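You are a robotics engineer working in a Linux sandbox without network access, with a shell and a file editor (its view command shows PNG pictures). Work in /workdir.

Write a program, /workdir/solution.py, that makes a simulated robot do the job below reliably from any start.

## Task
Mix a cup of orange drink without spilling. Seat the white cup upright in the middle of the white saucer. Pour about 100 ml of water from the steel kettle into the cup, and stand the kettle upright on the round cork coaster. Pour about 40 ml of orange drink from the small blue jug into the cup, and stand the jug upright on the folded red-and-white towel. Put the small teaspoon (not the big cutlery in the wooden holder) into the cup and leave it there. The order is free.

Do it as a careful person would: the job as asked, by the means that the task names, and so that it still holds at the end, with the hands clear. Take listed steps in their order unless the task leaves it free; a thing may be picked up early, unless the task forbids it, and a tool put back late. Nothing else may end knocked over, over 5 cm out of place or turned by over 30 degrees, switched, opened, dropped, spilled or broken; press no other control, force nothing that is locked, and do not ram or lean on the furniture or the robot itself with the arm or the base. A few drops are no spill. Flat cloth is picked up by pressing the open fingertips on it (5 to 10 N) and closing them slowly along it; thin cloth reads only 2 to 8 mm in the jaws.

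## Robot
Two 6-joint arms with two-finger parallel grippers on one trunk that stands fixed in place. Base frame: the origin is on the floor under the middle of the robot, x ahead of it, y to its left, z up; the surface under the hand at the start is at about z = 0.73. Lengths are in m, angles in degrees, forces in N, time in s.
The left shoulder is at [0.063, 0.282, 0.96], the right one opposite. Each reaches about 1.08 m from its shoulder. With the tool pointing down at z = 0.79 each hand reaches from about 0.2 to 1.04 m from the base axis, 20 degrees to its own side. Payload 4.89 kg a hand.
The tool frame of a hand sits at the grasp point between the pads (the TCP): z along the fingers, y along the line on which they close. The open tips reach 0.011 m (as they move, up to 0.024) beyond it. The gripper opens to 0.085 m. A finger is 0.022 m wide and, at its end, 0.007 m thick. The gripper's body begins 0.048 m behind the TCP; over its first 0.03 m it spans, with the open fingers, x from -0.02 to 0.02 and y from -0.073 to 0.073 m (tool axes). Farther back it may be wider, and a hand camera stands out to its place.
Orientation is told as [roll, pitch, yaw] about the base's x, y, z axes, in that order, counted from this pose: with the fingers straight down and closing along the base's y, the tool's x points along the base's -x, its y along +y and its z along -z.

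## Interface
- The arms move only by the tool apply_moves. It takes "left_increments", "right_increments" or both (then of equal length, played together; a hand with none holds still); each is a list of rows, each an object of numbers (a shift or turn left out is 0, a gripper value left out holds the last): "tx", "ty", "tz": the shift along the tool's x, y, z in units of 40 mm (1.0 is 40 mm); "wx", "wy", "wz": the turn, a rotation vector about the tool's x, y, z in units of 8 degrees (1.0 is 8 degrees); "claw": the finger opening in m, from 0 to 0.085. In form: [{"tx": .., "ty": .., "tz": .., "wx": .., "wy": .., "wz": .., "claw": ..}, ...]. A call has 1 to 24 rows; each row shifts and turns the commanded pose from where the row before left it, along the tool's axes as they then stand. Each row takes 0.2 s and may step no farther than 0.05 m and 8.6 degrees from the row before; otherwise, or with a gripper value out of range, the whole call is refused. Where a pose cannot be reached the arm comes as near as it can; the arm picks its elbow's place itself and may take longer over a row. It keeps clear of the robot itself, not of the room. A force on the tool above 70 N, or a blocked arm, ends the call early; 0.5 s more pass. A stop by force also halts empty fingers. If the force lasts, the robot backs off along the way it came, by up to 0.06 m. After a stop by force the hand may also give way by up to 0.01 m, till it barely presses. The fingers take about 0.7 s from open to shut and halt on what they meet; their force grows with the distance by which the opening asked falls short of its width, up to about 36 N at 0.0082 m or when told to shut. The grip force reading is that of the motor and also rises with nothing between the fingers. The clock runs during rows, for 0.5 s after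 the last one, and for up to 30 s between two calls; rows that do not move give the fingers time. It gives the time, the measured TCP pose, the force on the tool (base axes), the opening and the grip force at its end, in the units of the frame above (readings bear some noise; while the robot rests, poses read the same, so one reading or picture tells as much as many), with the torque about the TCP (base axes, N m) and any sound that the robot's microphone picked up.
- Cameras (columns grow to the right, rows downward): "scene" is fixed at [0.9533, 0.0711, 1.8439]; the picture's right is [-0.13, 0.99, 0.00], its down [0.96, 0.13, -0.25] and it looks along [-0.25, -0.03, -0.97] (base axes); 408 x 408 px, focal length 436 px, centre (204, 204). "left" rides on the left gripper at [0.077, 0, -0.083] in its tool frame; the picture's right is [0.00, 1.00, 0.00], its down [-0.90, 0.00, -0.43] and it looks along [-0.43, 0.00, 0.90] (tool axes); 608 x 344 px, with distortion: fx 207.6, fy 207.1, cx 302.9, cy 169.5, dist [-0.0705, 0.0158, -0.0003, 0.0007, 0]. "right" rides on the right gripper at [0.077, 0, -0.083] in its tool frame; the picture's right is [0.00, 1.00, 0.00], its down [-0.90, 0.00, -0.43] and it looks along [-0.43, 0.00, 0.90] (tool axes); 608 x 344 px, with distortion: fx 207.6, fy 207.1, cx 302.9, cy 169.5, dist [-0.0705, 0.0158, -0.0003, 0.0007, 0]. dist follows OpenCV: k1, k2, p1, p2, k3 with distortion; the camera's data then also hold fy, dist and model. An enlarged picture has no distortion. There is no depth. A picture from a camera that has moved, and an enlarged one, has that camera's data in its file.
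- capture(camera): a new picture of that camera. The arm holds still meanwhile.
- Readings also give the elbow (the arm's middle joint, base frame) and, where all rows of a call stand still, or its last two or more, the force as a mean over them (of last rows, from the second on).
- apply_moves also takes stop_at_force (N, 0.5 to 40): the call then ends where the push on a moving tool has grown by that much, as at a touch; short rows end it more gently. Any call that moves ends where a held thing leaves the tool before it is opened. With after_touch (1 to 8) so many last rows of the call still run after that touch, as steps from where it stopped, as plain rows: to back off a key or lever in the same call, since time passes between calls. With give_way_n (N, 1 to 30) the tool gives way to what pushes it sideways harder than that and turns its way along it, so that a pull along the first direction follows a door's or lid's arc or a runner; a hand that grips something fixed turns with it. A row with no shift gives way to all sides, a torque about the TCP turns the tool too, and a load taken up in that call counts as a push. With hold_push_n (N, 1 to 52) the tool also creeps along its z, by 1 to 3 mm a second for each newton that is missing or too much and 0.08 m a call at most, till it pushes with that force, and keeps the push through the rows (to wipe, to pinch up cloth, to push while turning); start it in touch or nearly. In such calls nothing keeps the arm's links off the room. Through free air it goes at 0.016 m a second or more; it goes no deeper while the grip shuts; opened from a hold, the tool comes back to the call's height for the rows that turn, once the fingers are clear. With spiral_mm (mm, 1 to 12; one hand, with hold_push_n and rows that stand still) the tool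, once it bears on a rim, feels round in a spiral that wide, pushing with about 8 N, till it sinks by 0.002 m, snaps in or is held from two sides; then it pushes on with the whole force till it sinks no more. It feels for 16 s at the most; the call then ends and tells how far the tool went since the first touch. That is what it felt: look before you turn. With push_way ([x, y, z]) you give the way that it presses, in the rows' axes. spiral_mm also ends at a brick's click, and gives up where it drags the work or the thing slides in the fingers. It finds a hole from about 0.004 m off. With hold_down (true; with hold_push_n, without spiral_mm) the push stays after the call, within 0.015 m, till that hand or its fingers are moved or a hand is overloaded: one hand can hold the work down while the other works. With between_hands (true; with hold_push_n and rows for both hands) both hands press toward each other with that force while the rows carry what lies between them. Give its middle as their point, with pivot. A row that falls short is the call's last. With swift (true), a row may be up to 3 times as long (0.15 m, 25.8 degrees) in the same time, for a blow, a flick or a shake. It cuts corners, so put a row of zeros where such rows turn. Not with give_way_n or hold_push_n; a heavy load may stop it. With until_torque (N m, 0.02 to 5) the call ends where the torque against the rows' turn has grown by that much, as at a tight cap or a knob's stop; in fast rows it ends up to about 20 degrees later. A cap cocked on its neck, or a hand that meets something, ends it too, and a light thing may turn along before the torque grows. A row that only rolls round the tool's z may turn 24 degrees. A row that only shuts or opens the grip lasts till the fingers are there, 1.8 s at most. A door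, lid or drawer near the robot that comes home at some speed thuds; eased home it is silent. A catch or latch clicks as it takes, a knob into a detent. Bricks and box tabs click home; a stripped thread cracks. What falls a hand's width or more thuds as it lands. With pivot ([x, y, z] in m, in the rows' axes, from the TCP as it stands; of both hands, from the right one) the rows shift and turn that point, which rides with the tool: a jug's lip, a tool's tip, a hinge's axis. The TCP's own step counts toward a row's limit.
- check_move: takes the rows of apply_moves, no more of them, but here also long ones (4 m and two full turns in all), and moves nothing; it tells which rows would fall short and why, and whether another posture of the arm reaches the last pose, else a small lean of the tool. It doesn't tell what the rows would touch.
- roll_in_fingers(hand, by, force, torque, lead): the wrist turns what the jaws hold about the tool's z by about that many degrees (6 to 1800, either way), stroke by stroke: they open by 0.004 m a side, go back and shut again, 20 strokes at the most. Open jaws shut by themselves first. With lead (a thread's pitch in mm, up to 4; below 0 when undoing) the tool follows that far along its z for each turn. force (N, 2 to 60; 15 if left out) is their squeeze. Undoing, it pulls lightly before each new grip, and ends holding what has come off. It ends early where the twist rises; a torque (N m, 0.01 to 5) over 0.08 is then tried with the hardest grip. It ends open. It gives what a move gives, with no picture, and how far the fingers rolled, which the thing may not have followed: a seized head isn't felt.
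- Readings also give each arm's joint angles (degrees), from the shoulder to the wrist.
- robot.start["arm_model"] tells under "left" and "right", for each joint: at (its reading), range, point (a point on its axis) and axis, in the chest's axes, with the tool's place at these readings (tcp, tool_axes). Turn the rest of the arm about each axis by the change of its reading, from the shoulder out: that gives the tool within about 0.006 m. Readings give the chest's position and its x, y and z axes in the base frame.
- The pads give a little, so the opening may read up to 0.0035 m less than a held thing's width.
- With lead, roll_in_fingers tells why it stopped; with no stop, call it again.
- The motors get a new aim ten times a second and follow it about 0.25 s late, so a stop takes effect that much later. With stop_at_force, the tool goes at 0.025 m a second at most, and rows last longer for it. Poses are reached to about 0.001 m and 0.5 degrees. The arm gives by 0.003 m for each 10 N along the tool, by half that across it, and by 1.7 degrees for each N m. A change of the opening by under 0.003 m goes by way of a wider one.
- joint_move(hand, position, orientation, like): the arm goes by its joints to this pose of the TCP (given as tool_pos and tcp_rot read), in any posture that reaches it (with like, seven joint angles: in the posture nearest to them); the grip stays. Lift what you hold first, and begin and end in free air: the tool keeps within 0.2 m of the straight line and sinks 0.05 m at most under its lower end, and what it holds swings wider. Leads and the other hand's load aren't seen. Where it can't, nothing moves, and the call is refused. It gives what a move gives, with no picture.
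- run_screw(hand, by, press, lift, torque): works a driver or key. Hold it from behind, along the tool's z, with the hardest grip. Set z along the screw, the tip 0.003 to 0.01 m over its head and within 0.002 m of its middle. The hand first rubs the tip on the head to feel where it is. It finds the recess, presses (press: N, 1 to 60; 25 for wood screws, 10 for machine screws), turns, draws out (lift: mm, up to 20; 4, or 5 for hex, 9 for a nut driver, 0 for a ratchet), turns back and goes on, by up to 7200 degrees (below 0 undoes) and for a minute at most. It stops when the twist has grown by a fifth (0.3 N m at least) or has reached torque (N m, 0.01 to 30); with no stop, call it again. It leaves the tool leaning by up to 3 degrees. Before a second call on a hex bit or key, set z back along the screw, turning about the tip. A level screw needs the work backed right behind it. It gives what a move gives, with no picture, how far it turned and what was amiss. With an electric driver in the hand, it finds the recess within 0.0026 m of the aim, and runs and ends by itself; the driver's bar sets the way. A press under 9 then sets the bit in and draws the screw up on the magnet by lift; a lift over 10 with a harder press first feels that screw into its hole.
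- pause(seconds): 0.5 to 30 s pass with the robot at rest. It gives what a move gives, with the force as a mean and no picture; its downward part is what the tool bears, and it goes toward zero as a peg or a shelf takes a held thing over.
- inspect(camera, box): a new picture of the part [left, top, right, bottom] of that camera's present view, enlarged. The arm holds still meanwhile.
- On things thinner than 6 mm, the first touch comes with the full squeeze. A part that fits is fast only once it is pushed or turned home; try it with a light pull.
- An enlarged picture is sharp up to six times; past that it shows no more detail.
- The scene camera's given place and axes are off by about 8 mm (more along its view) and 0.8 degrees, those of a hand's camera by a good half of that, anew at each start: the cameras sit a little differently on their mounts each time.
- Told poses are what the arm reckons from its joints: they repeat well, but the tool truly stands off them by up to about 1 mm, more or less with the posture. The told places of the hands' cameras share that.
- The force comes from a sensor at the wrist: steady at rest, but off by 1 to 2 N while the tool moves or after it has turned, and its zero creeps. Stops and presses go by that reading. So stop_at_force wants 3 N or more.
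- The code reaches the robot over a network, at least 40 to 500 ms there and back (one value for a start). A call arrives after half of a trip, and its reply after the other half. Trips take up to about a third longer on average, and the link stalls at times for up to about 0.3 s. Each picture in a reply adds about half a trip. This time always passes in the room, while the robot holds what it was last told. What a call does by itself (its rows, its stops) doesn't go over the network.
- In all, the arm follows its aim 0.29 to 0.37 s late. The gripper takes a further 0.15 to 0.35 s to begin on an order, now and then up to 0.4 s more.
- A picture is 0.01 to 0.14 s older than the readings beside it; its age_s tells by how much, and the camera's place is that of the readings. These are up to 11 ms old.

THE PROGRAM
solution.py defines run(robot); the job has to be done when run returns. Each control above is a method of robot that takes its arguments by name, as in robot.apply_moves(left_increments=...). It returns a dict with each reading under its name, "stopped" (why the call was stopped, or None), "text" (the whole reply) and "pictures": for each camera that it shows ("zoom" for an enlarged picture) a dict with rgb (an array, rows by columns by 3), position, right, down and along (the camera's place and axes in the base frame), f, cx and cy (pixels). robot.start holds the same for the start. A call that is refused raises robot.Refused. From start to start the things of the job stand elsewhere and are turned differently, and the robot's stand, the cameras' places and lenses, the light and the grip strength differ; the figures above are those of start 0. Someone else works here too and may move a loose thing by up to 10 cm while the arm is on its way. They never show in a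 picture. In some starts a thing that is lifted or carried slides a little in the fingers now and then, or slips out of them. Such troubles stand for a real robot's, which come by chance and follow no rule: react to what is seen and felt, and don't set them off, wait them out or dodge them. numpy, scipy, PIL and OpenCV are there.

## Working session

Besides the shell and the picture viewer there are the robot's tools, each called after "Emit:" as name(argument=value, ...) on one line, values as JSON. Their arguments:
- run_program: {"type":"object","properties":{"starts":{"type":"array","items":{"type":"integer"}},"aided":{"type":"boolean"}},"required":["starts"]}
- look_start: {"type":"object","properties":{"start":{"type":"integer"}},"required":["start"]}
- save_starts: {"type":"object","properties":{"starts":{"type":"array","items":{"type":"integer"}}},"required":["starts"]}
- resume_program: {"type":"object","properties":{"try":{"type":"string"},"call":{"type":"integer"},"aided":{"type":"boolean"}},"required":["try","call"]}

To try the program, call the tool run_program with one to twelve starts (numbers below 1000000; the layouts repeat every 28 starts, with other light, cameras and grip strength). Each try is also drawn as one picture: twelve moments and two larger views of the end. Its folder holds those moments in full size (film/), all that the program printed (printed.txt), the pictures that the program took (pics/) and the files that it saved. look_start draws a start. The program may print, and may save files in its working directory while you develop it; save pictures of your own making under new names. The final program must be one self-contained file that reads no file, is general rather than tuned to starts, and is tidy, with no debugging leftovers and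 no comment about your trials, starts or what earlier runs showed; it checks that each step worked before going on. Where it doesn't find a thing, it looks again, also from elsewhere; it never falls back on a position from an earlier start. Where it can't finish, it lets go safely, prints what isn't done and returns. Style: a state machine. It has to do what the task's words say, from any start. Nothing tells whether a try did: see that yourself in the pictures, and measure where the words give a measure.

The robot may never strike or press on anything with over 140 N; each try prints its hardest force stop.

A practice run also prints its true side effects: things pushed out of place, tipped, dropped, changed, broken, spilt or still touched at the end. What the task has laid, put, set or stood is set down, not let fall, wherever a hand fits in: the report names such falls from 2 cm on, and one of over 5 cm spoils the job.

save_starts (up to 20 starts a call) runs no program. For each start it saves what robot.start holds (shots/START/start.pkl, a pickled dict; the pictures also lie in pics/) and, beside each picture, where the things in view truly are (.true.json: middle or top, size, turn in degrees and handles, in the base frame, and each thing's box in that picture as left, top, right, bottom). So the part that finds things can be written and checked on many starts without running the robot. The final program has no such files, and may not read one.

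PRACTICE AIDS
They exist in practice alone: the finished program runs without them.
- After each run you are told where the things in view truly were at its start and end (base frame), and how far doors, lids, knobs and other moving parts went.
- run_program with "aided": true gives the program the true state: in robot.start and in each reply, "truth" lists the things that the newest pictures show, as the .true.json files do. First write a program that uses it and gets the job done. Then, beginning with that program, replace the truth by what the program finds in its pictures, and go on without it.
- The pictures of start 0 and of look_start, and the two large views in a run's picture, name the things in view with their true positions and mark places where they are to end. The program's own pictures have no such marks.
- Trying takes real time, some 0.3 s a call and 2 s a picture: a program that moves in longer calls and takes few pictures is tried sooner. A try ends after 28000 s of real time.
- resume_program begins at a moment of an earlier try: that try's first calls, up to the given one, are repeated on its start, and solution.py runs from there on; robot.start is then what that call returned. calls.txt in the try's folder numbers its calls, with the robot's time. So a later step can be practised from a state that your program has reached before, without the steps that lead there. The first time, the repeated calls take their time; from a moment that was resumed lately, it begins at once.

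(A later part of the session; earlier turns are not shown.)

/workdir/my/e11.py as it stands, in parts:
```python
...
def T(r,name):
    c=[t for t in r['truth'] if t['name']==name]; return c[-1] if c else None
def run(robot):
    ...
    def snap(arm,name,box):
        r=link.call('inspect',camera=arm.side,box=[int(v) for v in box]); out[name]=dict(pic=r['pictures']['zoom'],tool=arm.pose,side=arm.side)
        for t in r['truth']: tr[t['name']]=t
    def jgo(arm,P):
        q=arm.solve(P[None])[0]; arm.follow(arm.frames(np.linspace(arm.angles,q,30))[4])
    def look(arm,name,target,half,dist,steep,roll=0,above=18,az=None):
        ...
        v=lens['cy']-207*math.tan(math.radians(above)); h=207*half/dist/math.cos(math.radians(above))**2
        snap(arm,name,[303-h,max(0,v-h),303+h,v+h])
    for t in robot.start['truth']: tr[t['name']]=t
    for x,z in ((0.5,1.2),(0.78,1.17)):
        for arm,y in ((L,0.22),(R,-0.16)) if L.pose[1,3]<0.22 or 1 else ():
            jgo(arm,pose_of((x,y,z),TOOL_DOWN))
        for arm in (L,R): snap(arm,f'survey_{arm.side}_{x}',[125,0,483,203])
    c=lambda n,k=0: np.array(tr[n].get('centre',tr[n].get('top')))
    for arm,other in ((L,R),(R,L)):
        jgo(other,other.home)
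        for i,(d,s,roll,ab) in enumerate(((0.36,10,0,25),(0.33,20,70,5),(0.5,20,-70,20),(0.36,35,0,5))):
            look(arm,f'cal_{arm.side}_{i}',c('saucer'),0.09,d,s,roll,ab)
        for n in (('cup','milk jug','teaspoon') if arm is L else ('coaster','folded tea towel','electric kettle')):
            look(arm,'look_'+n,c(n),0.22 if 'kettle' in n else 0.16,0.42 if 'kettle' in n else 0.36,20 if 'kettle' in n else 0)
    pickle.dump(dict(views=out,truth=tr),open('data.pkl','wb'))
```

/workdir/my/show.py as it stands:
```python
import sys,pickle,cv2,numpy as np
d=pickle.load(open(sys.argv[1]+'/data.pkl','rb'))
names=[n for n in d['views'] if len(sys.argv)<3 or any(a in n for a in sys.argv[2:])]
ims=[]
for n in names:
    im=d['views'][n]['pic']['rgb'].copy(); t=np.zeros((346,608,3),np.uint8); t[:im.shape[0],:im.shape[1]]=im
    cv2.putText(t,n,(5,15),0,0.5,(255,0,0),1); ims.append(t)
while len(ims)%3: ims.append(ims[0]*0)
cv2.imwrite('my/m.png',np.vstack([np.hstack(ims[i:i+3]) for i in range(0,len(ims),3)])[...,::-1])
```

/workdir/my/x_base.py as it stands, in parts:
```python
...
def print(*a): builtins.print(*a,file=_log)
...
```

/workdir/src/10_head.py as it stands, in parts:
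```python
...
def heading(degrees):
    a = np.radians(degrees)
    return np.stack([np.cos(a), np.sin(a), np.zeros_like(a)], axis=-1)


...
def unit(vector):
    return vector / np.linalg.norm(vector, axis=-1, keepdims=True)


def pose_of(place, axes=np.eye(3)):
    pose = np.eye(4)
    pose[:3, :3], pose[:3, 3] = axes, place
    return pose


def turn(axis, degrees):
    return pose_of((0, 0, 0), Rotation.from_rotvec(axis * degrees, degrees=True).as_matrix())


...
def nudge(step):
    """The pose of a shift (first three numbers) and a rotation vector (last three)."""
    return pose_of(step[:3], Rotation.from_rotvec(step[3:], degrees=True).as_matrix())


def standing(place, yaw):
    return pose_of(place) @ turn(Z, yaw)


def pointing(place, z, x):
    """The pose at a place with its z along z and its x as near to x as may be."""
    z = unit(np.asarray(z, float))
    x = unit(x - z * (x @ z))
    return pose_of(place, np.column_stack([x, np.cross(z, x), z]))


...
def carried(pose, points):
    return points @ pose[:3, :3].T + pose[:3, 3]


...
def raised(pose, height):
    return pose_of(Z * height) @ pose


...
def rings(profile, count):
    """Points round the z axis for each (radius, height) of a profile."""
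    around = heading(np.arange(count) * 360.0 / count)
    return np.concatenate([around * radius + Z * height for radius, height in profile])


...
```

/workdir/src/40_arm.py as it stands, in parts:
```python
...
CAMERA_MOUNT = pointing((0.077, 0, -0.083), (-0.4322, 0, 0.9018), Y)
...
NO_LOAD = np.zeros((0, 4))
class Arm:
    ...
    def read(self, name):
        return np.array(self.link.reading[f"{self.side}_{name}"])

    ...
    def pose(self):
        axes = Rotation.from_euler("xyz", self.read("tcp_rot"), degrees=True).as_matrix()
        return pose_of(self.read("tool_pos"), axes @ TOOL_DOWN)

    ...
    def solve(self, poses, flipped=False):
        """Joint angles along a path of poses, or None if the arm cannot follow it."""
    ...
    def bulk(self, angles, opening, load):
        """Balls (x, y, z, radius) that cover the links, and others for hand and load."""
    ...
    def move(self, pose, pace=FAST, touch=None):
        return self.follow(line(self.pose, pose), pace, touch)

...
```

View /workdir/my/m.png

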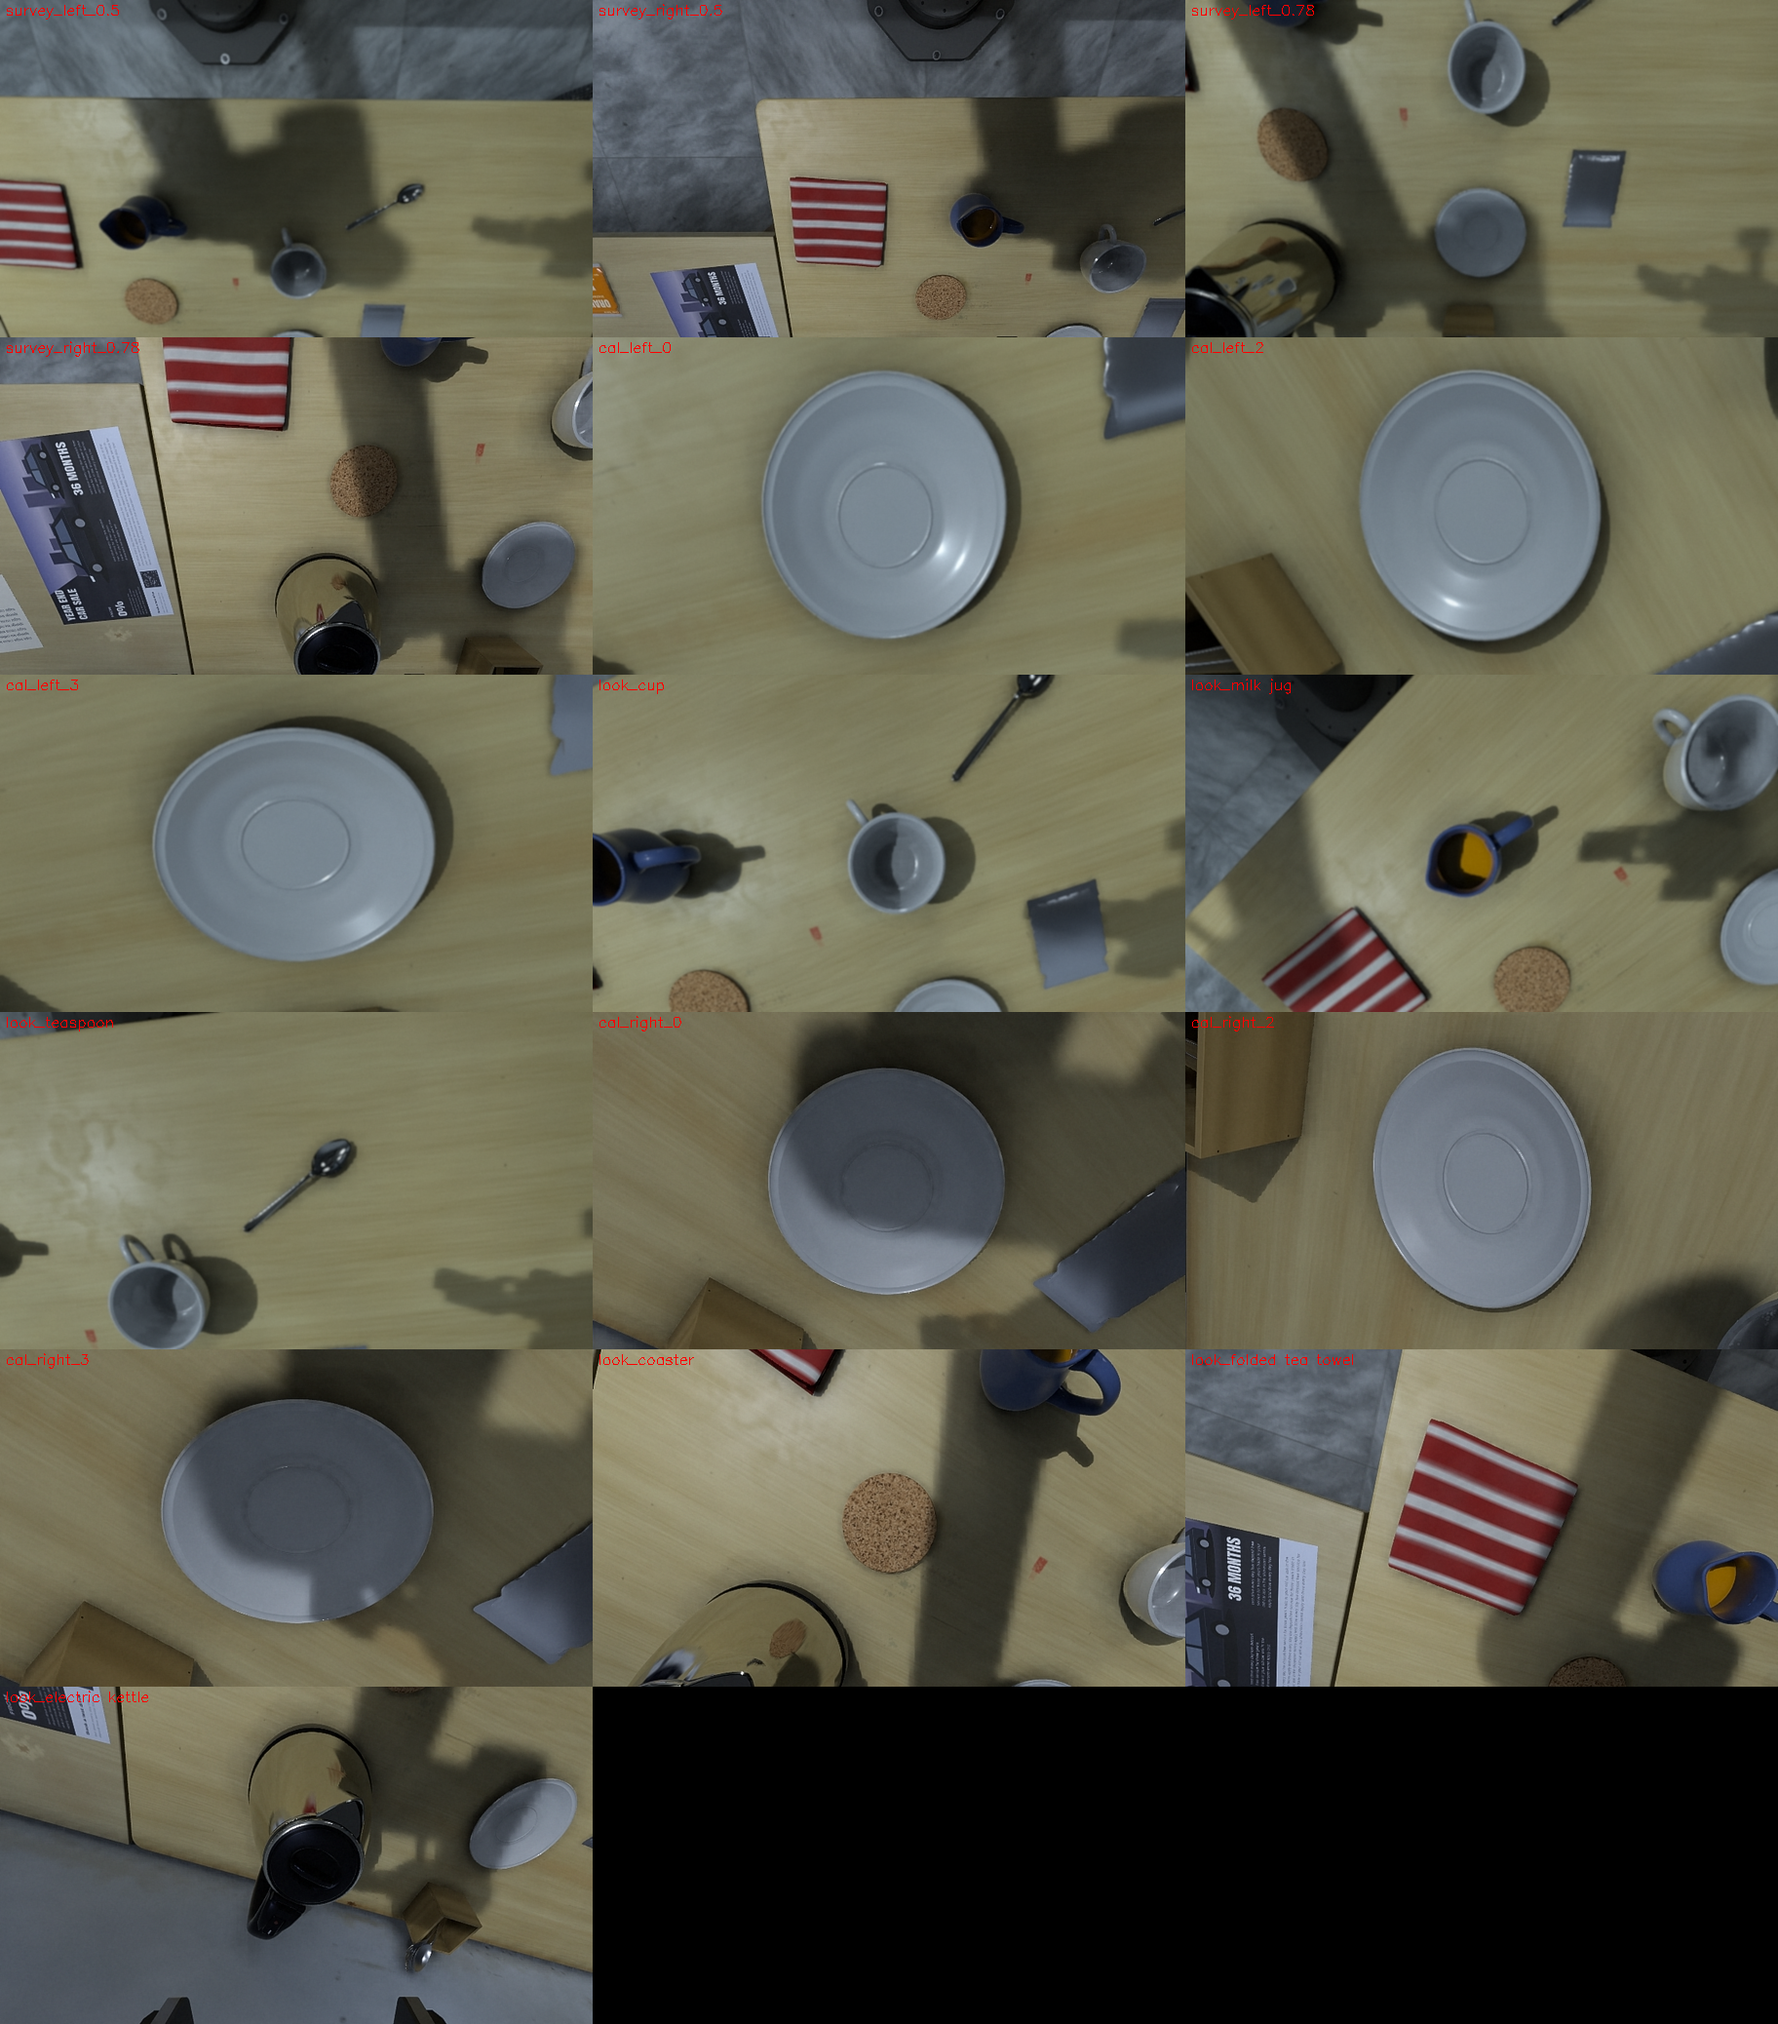

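```bash
cd /workdir && cat > my/show2.py <<'E'
import sys,pickle,cv2,numpy as np,glob
names=sys.argv[2:]; sc=float(sys.argv[1])
ims=[]
for f in sorted(glob.glob('runs/01[34]_*/data.pkl')):
    d=pickle.load(open(f,'rb'))
    for n in names:
        t=np.zeros((346,608,3),np.uint8)
        if n in d['views']:
            im=d['views'][n]['pic']['rgb']; t[:im.shape[0],:im.shape[1]]=im
        cv2.putText(t,f[5:16]+n,(5,15),0,0.5,(255,0,0),1); ims.append(cv2.resize(t,None,fx=sc,fy=sc,interpolation=cv2.INTER_AREA))
k=4
cv2.imwrite('my/m.png',np.vstack([np.hstack(ims[i:i+k]) for i in range(0,len(ims),k)])[...,::-1])
E
python3 my/show2.py 0.7 'look_electric kettle' survey_left_0.5
```

```text
(no output)
```

View /workdir/my/m.png

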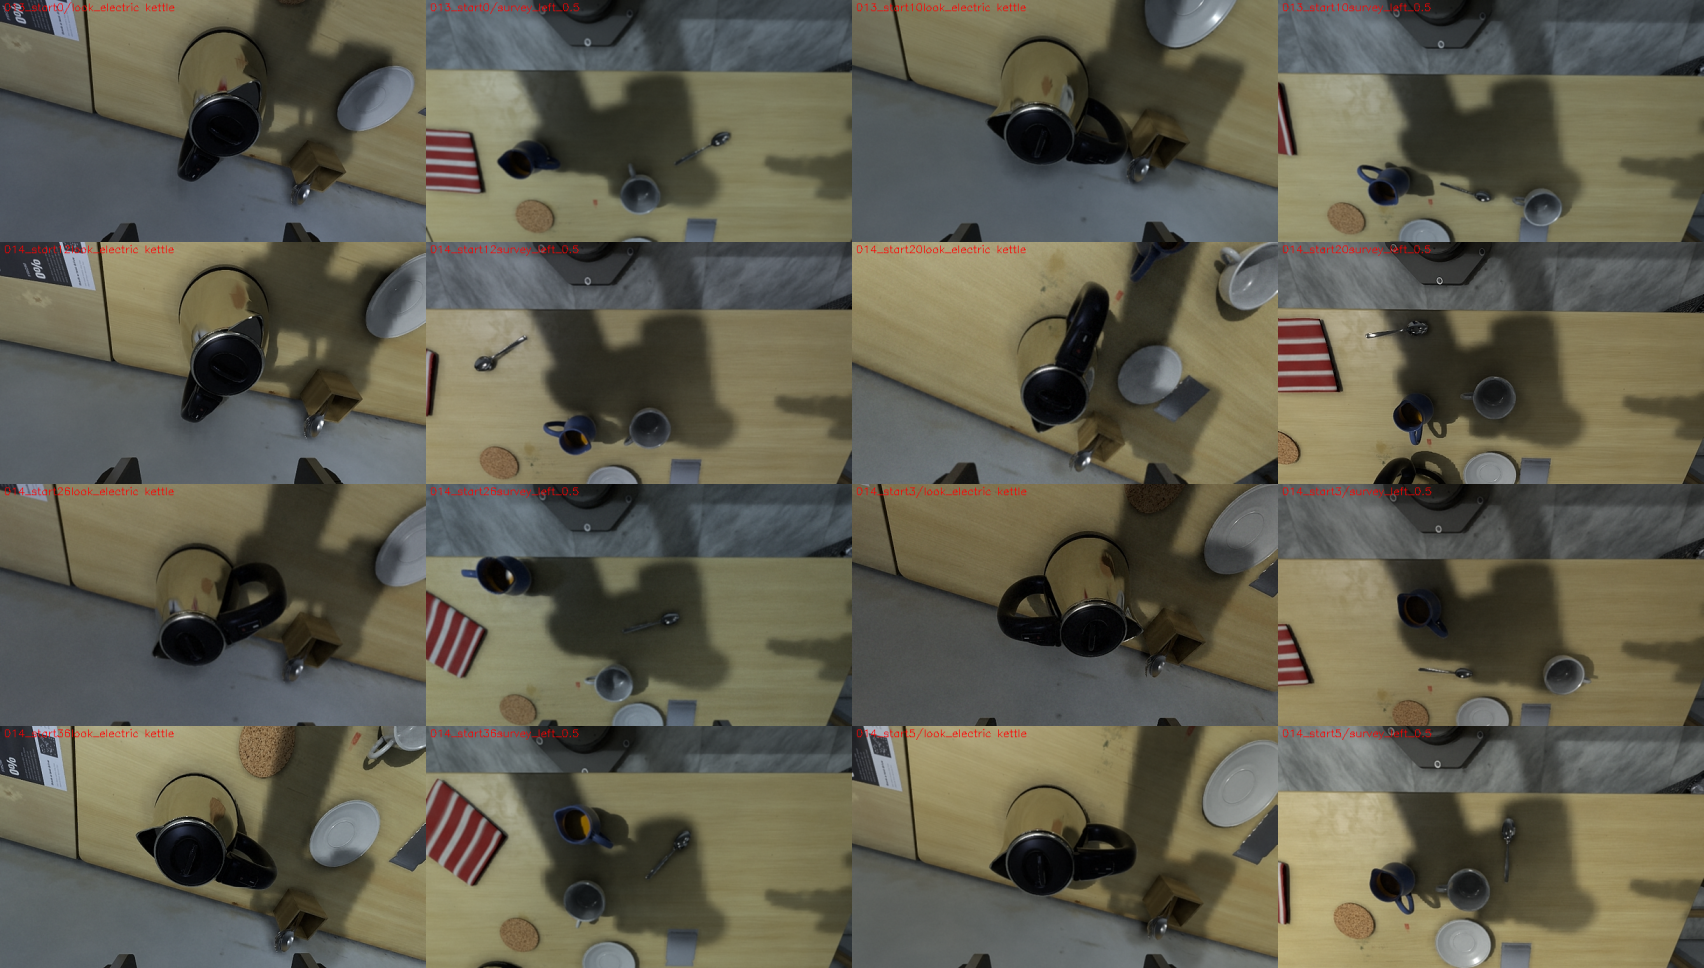

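```bash
cd /workdir && cat > my/t.py <<'E'
import sys,pickle,cv2,numpy as np,glob
import matplotlib
E
python3 my/t.py; cat > my/t.py <<'E'
import sys,pickle,cv2,numpy as np,glob
exec(open('src/10_head.py').read())
def proj(p,P):
    d=P-np.array(p['position']); z=d@np.array(p['along'])
    return np.stack([p['cx']+p['f']*(d@np.array(p['right']))/z,p['cy']+p['f']*(d@np.array(p['down']))/z],-1)
def samp(p,P):
    uv=proj(p,P).round().astype(int); im=p['rgb']; ok=(uv>=0).all(1)&(uv[:,0]<im.shape[1])&(uv[:,1]<im.shape[0])
    return cv2.GaussianBlur(im.astype(np.float32),(0,0),1)[uv[ok,1],uv[ok,0]]
def feat(c,t):
    l=np.log((c+4)/(t+4)); return np.stack([l[:,0]-l[:,1],l[:,2]-l[:,1],l.mean(1)],1)
for f in sorted(glob.glob('runs/01[34]_*/data.pkl')):
    d=pickle.load(open(f,'rb')); tr=d['truth']
    print(f)
    c=lambda n: np.array(tr[n].get('centre',tr[n].get('top')))
    for v,n,pts in (('look_cup','cup',rings([(0.01,0.03),(0.025,0.03)],30)),('cal_right_0','saucer',rings([(0.02,0),(0.05,0)],30)),('look_milk jug','milk jug',rings([(0.031,0.05)],60)),('look_coaster','coaster',rings([(0.02,0),(0.035,0)],30)),('look_folded tea towel','folded tea towel',rings([(0.03,0.008),(0.06,0.008)],30)),('look_electric kettle','kettle lid',rings([(0.02,0),(0.035,0)],30)),('look_teaspoon','teaspoon',rings([(0.12,0),(0.1,0)],60))):
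        if v not in d['views'] or n not in tr: continue
        p=d['views'][v]['pic']; im=p['rgb'].reshape(-1,3).astype(float)
        y=im[(im[:,0]>1.25*im[:,2])&(im[:,1]>1.15*im[:,2])]; t=np.median(y,0)
        o=c(n)
        if n=='milk jug': o=o-0.0198*heading(tr[n]['yaw'] if 'yaw' in tr[n] else tr[n]['turn'])
        F=feat(samp(p,o+pts),t)
        print('  %-16s'%n,t,*[np.percentile(F[:,k],[10,50,90]).round(2) for k in range(3)])
E
python3 -c "
import pickle
d=pickle.load(open('/workdir/runs/013_start0/data.pkl','rb')); print(d['truth']['cup'], d['truth']['saucer']); p=d['views']['look_cup']['pic']; print({k:v for k,v in p.items() if k!='rgb'}); print(d['views']['look_cup']['tool'])"
```

```text
{'name': 'cup', 'centre': [0.624, 0.223, 0.762], 'size': [0.122, 0.092, 0.064], 'yaw': -161.0, 'tilt': 0, 'foot_top_z': [0.73, 0.794]} {'name': 'saucer', 'top': [0.855, 0.222, 0.735], 'size': [0.075, 0.075], 'yaw': -155.0}
{'position': array([0.6241, 0.2248, 1.123 ]), 'right': array([ 0.3338,  0.9426, -0.0025]), 'down': array([ 0.8968, -0.3168,  0.3089]), 'along': array([ 0.2904, -0.1053, -0.9511]), 'f': 335.0, 'cx': 304.9, 'cy': 290.2, 'age_s': 0.02}
[[-0.93399802  0.33545157 -0.12296317  0.686     ]
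 [ 0.33258174  0.94205745  0.04378522  0.2023    ]
 [ 0.13052619  0.         -0.99144486  1.0301    ]
 [ 0.          0.          0.          1.        ]]Traceback (most recent call last):
  File "/workdir/my/t.py", line 2, in <module>
    import matplotlib
ModuleNotFoundError: No module named 'matplotlib'
```

```bash
cd /workdir && python3 my/t.py
```

```text
runs/013_start0/data.pkl
  cup              [128. 126.  96.] [-0.14 -0.13 -0.11] [0.34 0.35 0.36] [-1.1  -0.53 -0.12]
  saucer           [101.  95.  72.] [-0.15 -0.14 -0.13] [0.35 0.37 0.38] [-0.23 -0.17  0.38]
  milk jug         [126. 124.  94.] [-0.27 -0.19 -0.03] [0.21 0.6  0.73] [-1.3  -0.64 -0.07]
  coaster          [129. 123.  94.] [0.14 0.16 0.18] [-0.06 -0.04 -0.01] [-0.29 -0.18 -0.11]
  folded tea towel [116. 107.  81.] [-0.08  0.67  1.  ] [0.28 0.3  0.31] [-0.7  -0.45  0.41]
  kettle lid       [111. 106.  80.] [-0.2  -0.15 -0.07] [0.38 0.53 0.61] [-2.89 -2.31 -1.99]
  teaspoon         [126. 124.  94.] [-0.02 -0.01  0.01] [-0.02  0.01  0.05] [-0.02  0.01  0.05]
runs/013_start10/data.pkl
  cup              [135. 131.  98.] [-0.13 -0.12 -0.11] [0.34 0.35 0.37] [-1.06 -0.81 -0.2 ]
  saucer           [114. 109.  79.] [-0.13 -0.12 -0.11] [0.35 0.36 0.38] [-0.26  0.23  0.3 ]
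  milk jug         [134. 130.  97.] [-0.26 -0.11 -0.01] [0.03 0.54 0.73] [-1.39 -0.61 -0.09]
  coaster          [136. 129.  96.] [0.13 0.14 0.16] [-0.08 -0.05 -0.02] [-0.28 -0.15 -0.09]
  folded tea towel [90. 85. 63.] [-0.08  0.79  1.  ] [0.25 0.28 0.3 ] [-0.38 -0.21  0.71]
  kettle lid       [106. 102.  75.] [-0.18 -0.14 -0.08] [0.43 0.51 0.58] [-2.57 -2.23 -1.94]
  teaspoon         [135. 131.  99.] [-0.02 -0.01  0.  ] [-0.02  0.01  0.05] [-0.17  0.01  0.08]
runs/014_start12/data.pkl
  cup              [140. 132.  99.] [-0.12 -0.11 -0.1 ] [0.34 0.35 0.36] [-1.1  -0.75 -0.14]
  saucer           [130. 121.  86.] [-0.13 -0.12 -0.12] [0.36 0.37 0.38] [-0.32  0.14  0.23]
  milk jug         [136. 127.  96.] [-0.28 -0.19 -0.04] [0.2  0.64 0.73] [-0.9  -0.56 -0.17]
  coaster          [130. 120.  87.] [0.12 0.15 0.18] [-0.08 -0.05 -0.01] [-0.34 -0.15 -0.05]
  folded tea towel [102.  95.  69.] [-0.06  0.83  1.04] [0.24 0.27 0.3 ] [-0.57 -0.41  0.56]
  kettle lid       [121. 113.  82.] [-0.19 -0.14 -0.09] [0.42 0.48 0.54] [-2.65 -2.17 -1.86]
  teaspoon         [129. 121.  90.] [-0.1  -0.02  0.  ] [-0.    0.04  0.31] [-0.93 -0.1   0.1 ]
runs/014_start20/data.pkl
  cup              [153. 140.  99.] [-0.13 -0.12 -0.11] [0.34 0.35 0.36] [-1.12 -0.73 -0.14]
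  saucer           [72. 67. 48.] [-0.13 -0.12 -0.11] [0.33 0.34 0.36] [0.23 0.69 0.83]
  milk jug         [147. 134.  95.] [-0.3  -0.21 -0.1 ] [0.38 0.61 0.72] [-0.79 -0.51 -0.14]
  coaster          [158. 144. 104.] [0.11 0.13 0.15] [-0.07 -0.04 -0.01] [-0.18 -0.09 -0.01]
  folded tea towel [169. 156. 114.] [-0.08  0.88  1.  ] [0.24 0.27 0.3 ] [-0.91 -0.82  0.19]
  kettle lid       [138. 129.  92.] [-0.23 -0.14 -0.03] [0.39 0.51 0.61] [-2.95 -2.52 -2.08]
  teaspoon         [131. 120.  84.] [-0.12 -0.02  0.  ] [0.   0.06 0.34] [-1.37 -0.    0.18]
runs/014_start26/data.pkl
  cup              [116. 114.  86.] [-0.16 -0.14 -0.12] [0.34 0.35 0.37] [-1.16 -0.67 -0.13]
  saucer           [106.  98.  71.] [-0.15 -0.14 -0.12] [0.36 0.38 0.39] [-0.36 -0.25  0.32]
  milk jug         [131. 129.  98.] [-0.26 -0.15 -0.01] [0.02 0.45 0.69] [-1.27 -0.69 -0.11]
  coaster          [127. 117.  87.] [0.13 0.14 0.16] [-0.07 -0.05 -0.02] [-0.27 -0.17 -0.1 ]
  folded tea towel [135. 126.  92.] [-0.06  0.74  1.04] [0.27 0.3  0.32] [-0.89 -0.67  0.23]
  kettle lid       [106.  99.  74.] [-0.19 -0.14 -0.07] [0.38 0.51 0.56] [-2.55 -2.22 -1.9 ]
  teaspoon         [130. 128.  97.] [-0.02 -0.01  0.  ] [-0.02  0.01  0.06] [-0.04  0.01  0.1 ]
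runs/014_start3/data.pkl
  cup              [130. 118.  82.] [-0.13 -0.11 -0.11] [0.34 0.35 0.36] [-0.96 -0.16  0.12]
  saucer           [114. 102.  69.] [-0.14 -0.13 -0.12] [0.36 0.37 0.38] [-0.26  0.23  0.26]
  milk jug         [115. 103.  71.] [-0.19 -0.02  0.17] [0.03 0.35 0.67] [-1.7  -0.6  -0.03]
  coaster          [124. 111.  77.] [0.12 0.14 0.17] [-0.09 -0.04 -0.  ] [-0.38 -0.2  -0.11]
  folded tea towel [124. 111.  76.] [-0.05  0.89  1.05] [0.25 0.28 0.32] [-0.78 -0.66  0.34]
  kettle lid       [101.  91.  63.] [-0.2  -0.14 -0.06] [0.36 0.45 0.55] [-2.71 -2.22 -1.87]
  teaspoon         [125. 113.  80.] [-0.04 -0.01  0.  ] [-0.03  0.    0.08] [-0.25  0.    0.14]
runs/014_start36/data.pkl
  cup              [131. 126.  90.] [-0.13 -0.11 -0.11] [0.35 0.35 0.36] [-0.92 -0.09  0.11]
  saucer           [122. 115.  82.] [-0.15 -0.13 -0.12] [0.36 0.36 0.39] [-0.36  0.19  0.28]
  milk jug         [122. 117.  83.] [-0.26 -0.05  0.07] [0.01 0.43 0.76] [-1.59 -1.19 -0.16]
  coaster          [139. 131.  95.] [0.13 0.15 0.18] [-0.09 -0.04 -0.02] [-0.3  -0.16 -0.1 ]
  folded tea towel [161. 155. 114.] [-0.06  0.75  1.03] [0.24 0.27 0.29] [-0.98 -0.75  0.1 ]
  kettle lid       [129. 123.  90.] [-0.2  -0.15 -0.07] [0.42 0.54 0.6 ] [-2.77 -2.39 -1.64]
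  teaspoon         [136. 131.  94.] [-0.02 -0.    0.01] [-0.02  0.01  0.04] [-0.02  0.01  0.05]
runs/014_start5/data.pkl
  cup              [157. 144.  99.] [-0.12 -0.11 -0.1 ] [0.34 0.35 0.37] [-1.08 -0.67 -0.11]
  saucer           [148. 134.  91.] [-0.14 -0.12 -0.12] [0.36 0.36 0.37] [-0.42  0.19  0.21]
  milk jug         [147. 134.  92.] [-0.22 -0.07  0.02] [0.07 0.47 0.68] [-1.62 -0.8  -0.05]
  coaster          [142. 130.  90.] [0.14 0.16 0.17] [-0.08 -0.06 -0.03] [-0.31 -0.23 -0.14]
  folded tea towel [159. 147. 101.] [-0.04  0.71  1.  ] [0.26 0.27 0.31] [-0.78 -0.6   0.27]
  kettle lid       [130. 119.  82.] [-0.18 -0.15 -0.1 ] [0.41 0.48 0.58] [-2.59 -2.26 -1.68]
  teaspoon         [150. 138.  95.] [-0.1  -0.    0.01] [-0.01  0.01  0.34] [-0.35  0.    0.06]
```

```bash
cd /workdir && cat > src/20_things.py <<'E'

# ---------------------------------------------------------------- the things

TABLE = 0.73


def tube(sections):
    """Convex links of a handle in the xz plane, from rows of (x, z, width, thickness)."""
    sections = np.array(sections)
    centres = sections[:, [0]] * X + sections[:, [1]] * Z
    across = np.cross(unit(np.gradient(centres, axis=0)), Y)
    cos, sin = heading(np.arange(12) * 30.0)[:, :2].T[..., None]
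    cuts = [centre + cos * Y * width / 2 + sin * way * thickness / 2
            for centre, way, (width, thickness) in zip(centres, across, sections[:, 2:])]
    return [np.concatenate(pair) for pair in zip(cuts, cuts[1:])]


def lathe(*profile):
    return rings(profile, 60)


class Thing:
    """A shape of convex parts (origin under its axis, handle along x) and where it is."""

    def __init__(self, name, material, parts, level, bulk, turns=True, least_width=0.0):
        self.name, self.material, self.parts = name, material, parts
        self.level = level
        self.bulk = bulk
        self.turns = turns
        self.least_width = least_width
        self.pose = None


def make_things():
    none = np.zeros((0, 4))
    cup = Thing("cup", "white", [lathe((0.026, 0), (0.038, 0.02), (0.044, 0.045), (0.046, 0.062), (0.045, 0.064))]
                + tube([(0.044, 0.050, .008, .006), (0.060, 0.056, .008, .006), (0.073, 0.045, .008, .006),
                        (0.066, 0.028, .008, .006), (0.040, 0.020, .008, .006)]), 0.058, none)
    saucer = Thing("saucer", "white", [lathe((0.035, 0), (0.073, 0.020), (0.072, 0.022))], 0.02, none, False)
    coaster = Thing("coaster", "cork", [lathe((0.05, 0), (0.05, 0.006))], 0.005, none, False)
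    towel = Thing("towel", "cloth", [np.array(list(itertools.product((-.079, .079), (-.082, .082), (0, 0.014))))], 0.012, none)
    jug = Thing("jug", "blue", [lathe((0.026, 0), (0.035, 0.018), (0.0375, 0.035), (0.036, 0.055), (0.030, 0.082)),
                                np.concatenate([lathe((0.030, 0.082), (0.032, 0.1)), [(-0.0395, 0, 0.1)]])]
                + tube([(0.030, 0.085, .013, .007), (0.052, 0.093, .013, .007), (0.070, 0.078, .013, .007),
                        (0.070, 0.055, .013, .007), (0.055, 0.035, .013, .007), (0.036, 0.028, .013, .007)]), 0.075, none)
    kettle = Thing("kettle", "black", [lathe((0.047, 0.194))]
                   + tube([(0.050, 0.186, .046, .026), (0.085, 0.186, .044, .028), (0.125, 0.183, .039, .028),
                           (0.146, 0.160, .035, .030), (0.148, 0.110, .034, .030), (0.135, 0.060, .034, .028)]), 0.19, none)
    spoon = Thing("teaspoon", "steel", [lathe((0.0145, 0.007)) * [1.5, 1, 1] + X * 0.048]
                  + tube([(-0.07, 0.003, .008, .002), (-0.04, 0.008, .007, .002), (0.0, 0.012, .005, .002), (0.028, 0.008, .005, .002)]), 0.007, none)
    return cup, saucer, coaster, towel, jug, kettle, spoon
E
cat > src/30_sight.py <<'E'

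# ---------------------------------------------------------------- sight

CELL = 0.003
ON_TABLE = (0.02, 0.02, 0, 0, 0, 15)       # how far a fit may shift and turn a pose
FIXED = (0, 0, 0, 0, 0, 0)


def ramp(values, zero, one):
    return np.clip((values - zero) / (one - zero), 0, 1).astype(np.float32)


def wood_colour(pictures):
    """The colour of the lit table, which fills most of what a hand camera sees."""
    pixels = np.concatenate([picture["rgb"].reshape(-1, 3) for picture in pictures]).astype(float) + 1
    tint = np.log(pixels[:, [0, 2]] / pixels[:, [1]])
    usual = np.median(tint[tint[:, 0] - tint[:, 1] > 0.15], axis=0)
    wood = pixels[np.abs(tint - usual).max(1) < 0.06]
    return np.exp([usual[0], 0, usual[1]]) * np.percentile(wood[:, 1], 75)


class View:
    """A picture without distortion, its camera, and its colours as against the table's."""

    def __init__(self, picture, mount_error, wood):
        axes = np.column_stack([picture["right"], picture["down"], picture["along"]])
        self.told = pose_of(picture["position"], Rotation.from_matrix(axes).as_matrix())
        self.camera = self.told @ mount_error
        self.focal, self.centre = picture["f"], np.array([picture["cx"], picture["cy"]]) - 0.5
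        self.colour = cv2.GaussianBlur((picture["rgb"] / wood).astype(np.float32), (0, 0), 0.8)
        red, green, blue = np.log(cv2.GaussianBlur(self.colour, (0, 0), 0.8) + 0.01).transpose(2, 0, 1)
        self.redness, self.blueness, self.light = red - green, blue - green, (red + green + blue) / 3
        self.size = np.array(self.light.shape[::-1])

    def project(self, points, camera=None):
        camera = self.camera if camera is None else camera
        local = (points - camera[:3, 3]) @ camera[:3, :3]
        return self.centre + self.focal * local[..., :2] / np.maximum(local[..., 2:], 1e-3)

    def scale(self, point):
        """Pixels to the metre at a point."""
        return self.focal / max(0.05, (point - self.camera[:3, 3]) @ self.camera[:3, 2])

    def sample(self, image, pixels):
        return cv2.remap(image, pixels.astype(np.float32), None, cv2.INTER_LINEAR, borderValue=(np.nan,) * 3)

    def likeness(self, material):
        """From 0 to 1 for each pixel: how much it looks like a material."""
        red, blue, light = self.redness, self.blueness, self.light
        if material == "white":
            return ramp(np.hypot(red + 0.125, blue - 0.355), 0.26, 0.14) * ramp(light, -2.0, -1.6)
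        if material == "blue":
            return ramp(blue - red, 0.62, 0.80) * ramp(light, -2.6, -2.2)
        if material == "cork":
            red, blue = (cv2.GaussianBlur(tint, (0, 0), 1.5) for tint in (red, blue))
            return ramp(np.hypot(red - 0.18, blue + 0.06), 0.15, 0.08)
        if material == "cloth":
            return cv2.morphologyEx(ramp(red, 0.3, 0.6) * ramp(blue, 0.0, 0.15), cv2.MORPH_CLOSE, np.ones((25, 25)))
        if material == "black":
            return ramp(light, -1.1, -1.7)
        return ramp(blue - red, 0.1, 0.3)

    def contrast(self, material):
        """An image that drops where the outline of a material is crossed outward."""
        red, green, blue = self.colour.transpose(2, 0, 1)
        if material in ("white", "blue", "steel", "cloth"):
            return (blue - green) * 4
        if material == "cork":
            return self.likeness(material)
        return -self.colour.mean(2) * 2


def top_view(thing, yaw):
    """Weights for a map of likeness: the thing's shape from above, less a band round it."""
    points = np.concatenate(thing.parts)
    half = math.ceil(np.hypot(*points[:, :2].T).max() / CELL) + 6
    inside = np.zeros((2 * half + 1,) * 2, np.uint8)
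    for part in thing.parts:
        corners = (carried(turn(Z, yaw), part)[:, :2] / CELL + half) * 16
        cv2.fillConvexPoly(inside, cv2.convexHull(corners.astype(np.int32)), 1, shift=4)
    band = cv2.dilate(inside, cv2.getStructuringElement(cv2.MORPH_ELLIPSE, (11, 11))) - cv2.dilate(inside, np.ones((3, 3)))
    return (inside / inside.sum() - band / band.sum()).astype(np.float32)


def search(thing, view, low, high, floor=TABLE):
    """The upright pose between two corners where the thing matches best, and its score."""
    margin = np.hypot(*np.concatenate(thing.parts)[:, :2].T).max() + 0.02
    xs, ys = (np.arange(a - margin, b + margin, CELL) for a, b in zip(low, high))
    plane = np.stack([*np.meshgrid(xs, ys), np.full((len(ys), len(xs)), floor + thing.level)], axis=-1)
    plan = np.nan_to_num(view.sample(view.likeness(thing.material), view.project(plane)), nan=0.3)
    best = (-1.0, None)
    for yaw in range(0, 360, 6) if thing.turns else (0,):
        weights = top_view(thing, yaw)
        _, score, _, (i, j) = cv2.minMaxLoc(cv2.matchTemplate(plan, weights, cv2.TM_CCORR))
        if score > best[0]:
            best = (score, standing((*plane[j + len(weights) // 2, i + len(weights) // 2, :2], floor), yaw))
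    return best


def outline(view, parts, pose):
    """Points of the parts (in their own frame) on their outline in a view, and its normals."""
    mask = np.zeros(view.light.shape, np.uint8)
    points, normals = [], []
    for part in parts:
        pixels = np.clip(view.project(carried(pose, part)), -5000, 5000).astype(np.float32)
        hull = cv2.convexHull(pixels, returnPoints=False)[:, 0]
        cv2.fillConvexPoly(mask, (pixels[hull] * 16).astype(np.int32), 1, shift=4)
        ahead = np.roll(hull, -1)
        sides = pixels[ahead] - pixels[hull]
        marks = np.concatenate([[0], np.cumsum(np.linalg.norm(sides, axis=1))])
        at = np.interp(np.arange(0, marks[-1], 0.003 * view.scale(pose[:3, 3])), marks, np.arange(len(marks)))
        side, share = at.astype(int), at[:, None] % 1
        points.append(part[hull[side]] * (1 - share) + part[ahead[side]] * share)
        normals.append(unit(sides[side])[:, ::-1] * [1, -1])
    points, normals = np.concatenate(points), np.concatenate(normals)
    beyond = view.project(carried(pose, points)) + 2.5 * normals
    free = view.sample(mask.astype(np.float32), beyond[None])[0] < 0.5
    return points[free], normals[free]


def edges(view, image, pixels, normals, span):
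    """Where the image drops most along each normal, within span pixels, and by how much."""
    steps = np.arange(-math.ceil(span) - 2, math.ceil(span) + 2.1, 0.5)
    profile = view.sample(image, pixels[:, None] + steps[:, None] * normals[:, None])
    drop = np.nan_to_num(profile[:, :-4] - profile[:, 4:])
    peak = 1 + (drop * (1 - 0.4 * np.abs(steps[2:-2]) / span))[:, 1:-1].argmax(1)
    before, top, after = (drop[np.arange(len(drop)), peak + k] for k in (-1, 0, 1))
    offset = steps[peak + 2] + np.clip(0.25 * (after - before) / np.maximum(2 * top - before - after, 1e-6), -0.5, 0.5)
    return pixels + offset[:, None] * normals, top


def fit(thing, views, pose, freedom=ON_TABLE, mount_freedom=FIXED, spans=(0.010, 0.005, 0.003)):
    """Lay a thing's outline on the edges in the views.

    Gives its pose, the error of the camera's mount, and the share of the outline that fits.
    """
    sigmas = np.array([*freedom, *mount_freedom], float)
    images = [view.contrast(thing.material) for view in views]

    def state(values):
        steps = np.zeros(12)
        steps[sigmas > 0] = values * sigmas[sigmas > 0]
        return pose @ nudge(steps[:6]), nudge(steps[6:])

    def misses(values):
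        """Distances from the outline to the edges, in millimetres."""
        now, mount = state(values)
        return np.concatenate([
            ((view.project(carried(now, points), view.camera @ mount) - found) * normals).sum(1)
            * 1000 / view.scale(now[:3, 3]) for view, points, normals, found in matches])

    values = np.zeros((sigmas > 0).sum())
    for span in spans:
        now, mount = state(values)
        matches, count = [], 0
        for view, image in zip(views, images):
            shifted = view.camera @ np.linalg.inv(view.camera @ mount) @ now
            points, normals = outline(view, thing.parts, shifted)
            if len(points):
                pixels = view.project(carried(shifted, points))
                found, drop = edges(view, image, pixels, normals, max(2.0, span * view.scale(now[:3, 3])))
                clear = drop > 0.08
                matches.append((view, points[clear], normals[clear], found[clear]))
                count += len(points)
        if sum(len(match[1]) for match in matches) < 12:
            return pose, np.eye(4), 0.0
        soft = span * 250
        values = least_squares(lambda v: np.concatenate([soft * np.arctan(misses(v) / soft), v]), values).x
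    return (*state(values), float((np.abs(misses(values)) < 1.2).sum() / count))
E
cat > my/v.py <<'E'
import sys,pickle,glob,time
for f in ('10_head','20_things','30_sight'): exec(open(f'/workdir/src/{f}.py').read())
cup,saucer,coaster,towel,jug,kettle,spoon=make_things()
TN={'cup':('cup',0.015),'saucer':('saucer',0),'coaster':('coaster',0),'towel':('folded tea towel',0),'jug':('milk jug',0.0198),'kettle':('electric kettle',0.0365),'teaspoon':('teaspoon',0)}
def true_pose(tr,th):
    n,o=TN[th.name]; t=tr[n]; c=np.array(t.get('centre',t.get('top')))-o*heading(t['yaw']); c[2]=TABLE
    return standing(c,t['yaw'])
def draw(view,th,pose,im=None,col=(0,255,0),k=2):
    if im is None: im=cv2.resize(np.clip(view.colour*140,0,255).astype(np.uint8),None,fx=k,fy=k,interpolation=cv2.INTER_CUBIC)
    pts,_=outline(view,th.parts,pose)
    for p in view.project(carried(pose,pts)): cv2.circle(im,tuple(((p+0.5)*k-0.5).round().astype(int).tolist()),1,col,-1)
    return im
def crop(view,im,point,half,k=2,size=400):
    p=(view.project(point)+0.5)*k; h=half*view.scale(point)*k; s=size/(2*h)
    return cv2.warpAffine(im,np.array([[s,0,size/2-s*p[0]],[0,s,size/2-s*p[1]]]),(size,size))
def sheet(ims,cols,out='/workdir/my/m.png'):
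    ims=list(ims)
    while len(ims)%cols: ims.append(ims[0]*0)
    cv2.imwrite(out,np.vstack([np.hstack(ims[i:i+cols]) for i in range(0,len(ims),cols)])[...,::-1])
def calib(d,side,keys=None):
    wood=wood_colour([v['pic'] for n,v in d['views'].items() if n.startswith('survey_'+side)])
    vs=[View(v['pic'],np.eye(4),wood) for n,v in d['views'].items() if n.startswith('cal_'+side)]
    P=true_pose(d['truth'],saucer)
    p,m,s=fit(saucer,vs,P,(0.02,0.02,0,0,0,0),(.004,.004,.004,.4,.4,.4),(0.015,0.008,0.004,0.002))
    return wood,m,p,s,len(vs)
np.set_printoptions(precision=2,suppress=True,linewidth=150)
E
cat > my/t.py <<'E'
exec(open('my/v.py').read())
for f in sorted(glob.glob('runs/01[34]_*/data.pkl')):
    d=pickle.load(open(f,'rb'))
    for side in ('left','right'):
        t=time.time(); wood,m,p,s,n=calib(d,side)
        print(f[5:16],side,n,wood,'mount',m[:3,3]*1000,Rotation.from_matrix(m[:3,:3]).as_rotvec(degrees=True),'err',(p-true_pose(d['truth'],saucer))[:2,3]*1000,round(s,2),round(time.time()-t,2))
E
python3 my/t.py
```

```text
013_start0/ left 3 [128.03 127.    96.88] mount [-0.01  1.43  7.6 ] [ 0.53  0.44 -0.32] err [ 0.94 -0.22] 1.0 0.28
013_start0/ right 3 [135.37 130.   101.74] mount [ 2.75 -1.   -7.01] [-0.63 -0.34  0.21] err [ 0.93 -0.05] 1.0 0.12
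013_start10 left 3 [138.38 135.   102.  ] mount [ 1.22  1.23 -9.75] [ 0.38  0.11 -0.27] err [ 0.35 -0.01] 1.0 0.14
013_start10 right 3 [143.66 139.   104.51] mount [1.11 3.09 5.13] [-0.05  0.68  0.35] err [-0.11 -0.43] 1.0 0.13
014_start12 left 3 [133.6  126.    95.45] mount [-3.2  -1.84 11.92] [-0.16  0.14 -0.05] err [-1.09 -0.83] 1.0 0.13
014_start12 right 3 [153.53 145.   107.87] mount [-2.13  6.5   0.17] [-0.26  0.2  -0.25] err [-1.56  0.11] 1.0 0.12
014_start20 left 3 [145.4  134.    95.51] mount [-2.89  1.05  2.51] [-0.23  0.38 -0.3 ] err [ 0.24 -1.72] 1.0 0.13
014_start20 right 3 [165.82 156.   115.66] mount [0.42 3.75 7.55] [ 0.19  0.26 -0.08] err [-0.72 -0.94] 1.0 0.13
014_start26 left 3 [122.   122.    92.77] mount [  0.58   3.95 -11.09] [0.22 0.21 0.05] err [0.21 0.32] 1.0 0.12
014_start26 right 3 [145.67 137.   103.73] mount [ 1.04 -5.59  4.75] [ 0.07 -0.07 -0.34] err [-0.49 -0.26] 0.99 0.12
014_start3/ left 3 [131.58 120.    84.32] mount [-3.87 -3.67 -1.61] [0.36 0.42 0.16] err [-0.24 -0.23] 1.0 0.13
014_start3/ right 3 [141.48 129.    91.19] mount [-4.15 -4.16  2.28] [-0.42 -0.23 -0.11] err [-0.05 -1.12] 1.0 0.12
014_start36 left 3 [136.26 132.    95.65] mount [ 3.21 -0.12 -0.66] [0.77 0.55 0.37] err [-0.9  -0.43] 1.0 0.15
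014_start36 right 3 [147.14 142.   105.94] mount [-0.37 -1.46 -0.44] [-0.4  -0.03  0.41] err [ 0.74 -0.39] 1.0 0.11
014_start5/ left 3 [148.5  137.    95.41] mount [ 2.73 -0.97 11.63] [-0.26  0.47 -0.17] err [-1.4  -0.86] 1.0 0.13
014_start5/ right 3 [159.61 148.   103.91] mount [-1.58 -1.95 -1.78] [-0.19  0.48 -0.27] err [-0.72  0.39] 0.98 0.13
```

```bash
cd /workdir && python3 - <<'E'
s=open('my/e11.py').read()
i=s.index("    for arm,other in ((L,R),(R,L)):")
s=s[:i]+'''    def close(arm,name,target,half,dist,steep,az,above=20):
        sight=heading(az)*math.sin(math.radians(steep))-Z*math.cos(math.radians(steep))
        for roll in (0,180,90,-90):
            cam=pointing(target-sight*dist,sight,heading(az+90))@turn(Z,roll)@turn(X,-above)
            P=cam@np.linalg.inv(CAMERA_MOUNT); q=arm.solve(P[None])
            if q is None: continue
            b=np.concatenate(arm.bulk(q,0.085,NO_LOAD),1)[0]
            if (b[:,2]-b[:,3]).min()>0.85 and (b[:,0]+b[:,3]).max()<0.74: break
        else: print('no',name); return
        jgo(arm,raised(P,0.08)); arm.move(P)
        v=lens['cy']-207*math.tan(math.radians(above)); h=207*half/dist/math.cos(math.radians(above))**2
        snap(arm,name,[303-h,max(0,v-h),303+h,v+h]); arm.move(raised(P,0.1))
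    for arm,other in ((L,R),(R,L)):
        jgo(other,other.home)
        for i,(d,s,roll,ab) in enumerate(((0.36,10,0,25),(0.33,20,70,5),(0.5,20,-70,20),(0.36,35,0,5))):
            look(arm,f'cal_{arm.side}_{i}',c('saucer'),0.09,d,s,roll,ab)
        for n,half,dist in (('cup',0.06,0.26),('milk jug',0.075,0.28),('teaspoon',0.08,0.26),('electric kettle',0.15,0.4),('folded tea towel',0.12,0.3)):
            if (arm is L)!=(n in('cup','teaspoon')) and n!='milk jug': continue
            for steep,az in ((0,0),(55,0),(55,-60*-arm.inward),(55,90*arm.inward)):
                close(arm,f'close_{arm.side}_{n}_{steep}_{az}',c(n),half,dist,steep,az)
    pickle.dump(dict(views=out,truth=tr),open('data.pkl','wb'))
'''
open('my/e12.py','w').write(s)
E
cat src/10_head.py src/40_arm.py my/e12.py > solution.py
```

```text
(no output)
```

Emit:
run_program(starts=[20], aided=true)

```text
start 20: the program ran to its end; ended at 196 s after 109 calls; force stops 0; side effects: none; picture: runs/015_start20/film.png
truly, at the start (base frame, m): cup middle [0.55, 0.215, 0.762], turned -90.0 degrees; saucer top [0.777, 0.222, 0.735], turned 177.0 degrees; electric kettle middle [0.812, 0.011, 0.831], turned -174.0 degrees; coaster middle [0.703, -0.34, 0.733], turned -70.0 degrees; milk jug middle [0.601, 0.052, 0.78], turned -1.0 degrees; folded tea towel middle [0.477, -0.215, 0.738], turned -180.0 degrees; teaspoon middle [0.422, 0.02, 0.737], turned 98.0 degrees; kettle switch middle [0.756, 0.005, 0.929], turned to -0.0 degrees (shut 0.0, open 14.0); kettle lid middle [0.847, 0.014, 0.924], turned to -0.0 degrees (shut 0.0, open 82.0); saucer middle [0.777, 0.222, 0.741], turned 177.0 degrees; silver sachet middle [0.787, 0.348, 0.733]
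truly, at the end (base frame, m): cup middle [0.55, 0.215, 0.762], turned -90.0 degrees; saucer top [0.777, 0.222, 0.735], turned 177.0 degrees; electric kettle middle [0.812, 0.011, 0.831], turned -174.0 degrees; coaster middle [0.703, -0.34, 0.733], turned -70.0 degrees; milk jug middle [0.601, 0.052, 0.78], turned -1.0 degrees; folded tea towel middle [0.477, -0.215, 0.738], turned -180.0 degrees; teaspoon middle [0.422, 0.02, 0.737], turned 98.0 degrees
truly, parts that move: kettle switch turns from 0 (shut) to 14 (open) degrees: -0 at the start, -0 to -0 on the way, -0 at the end; kettle lid turns from 0 (shut) to 82 (open) degrees: -0 at the start, -0 to -0 on the way, -0 at the end
no close_right_electric kettle_0_0
no close_right_electric kettle_55_90.0
no close_right_folded tea towel_55_0
```

```bash
cd /workdir && cat runs/015_start20/printed.txt; python3 my/show.py runs/015_start20 close
```

```text
no close_right_electric kettle_0_0
no close_right_electric kettle_55_90.0
no close_right_folded tea towel_55_0
```

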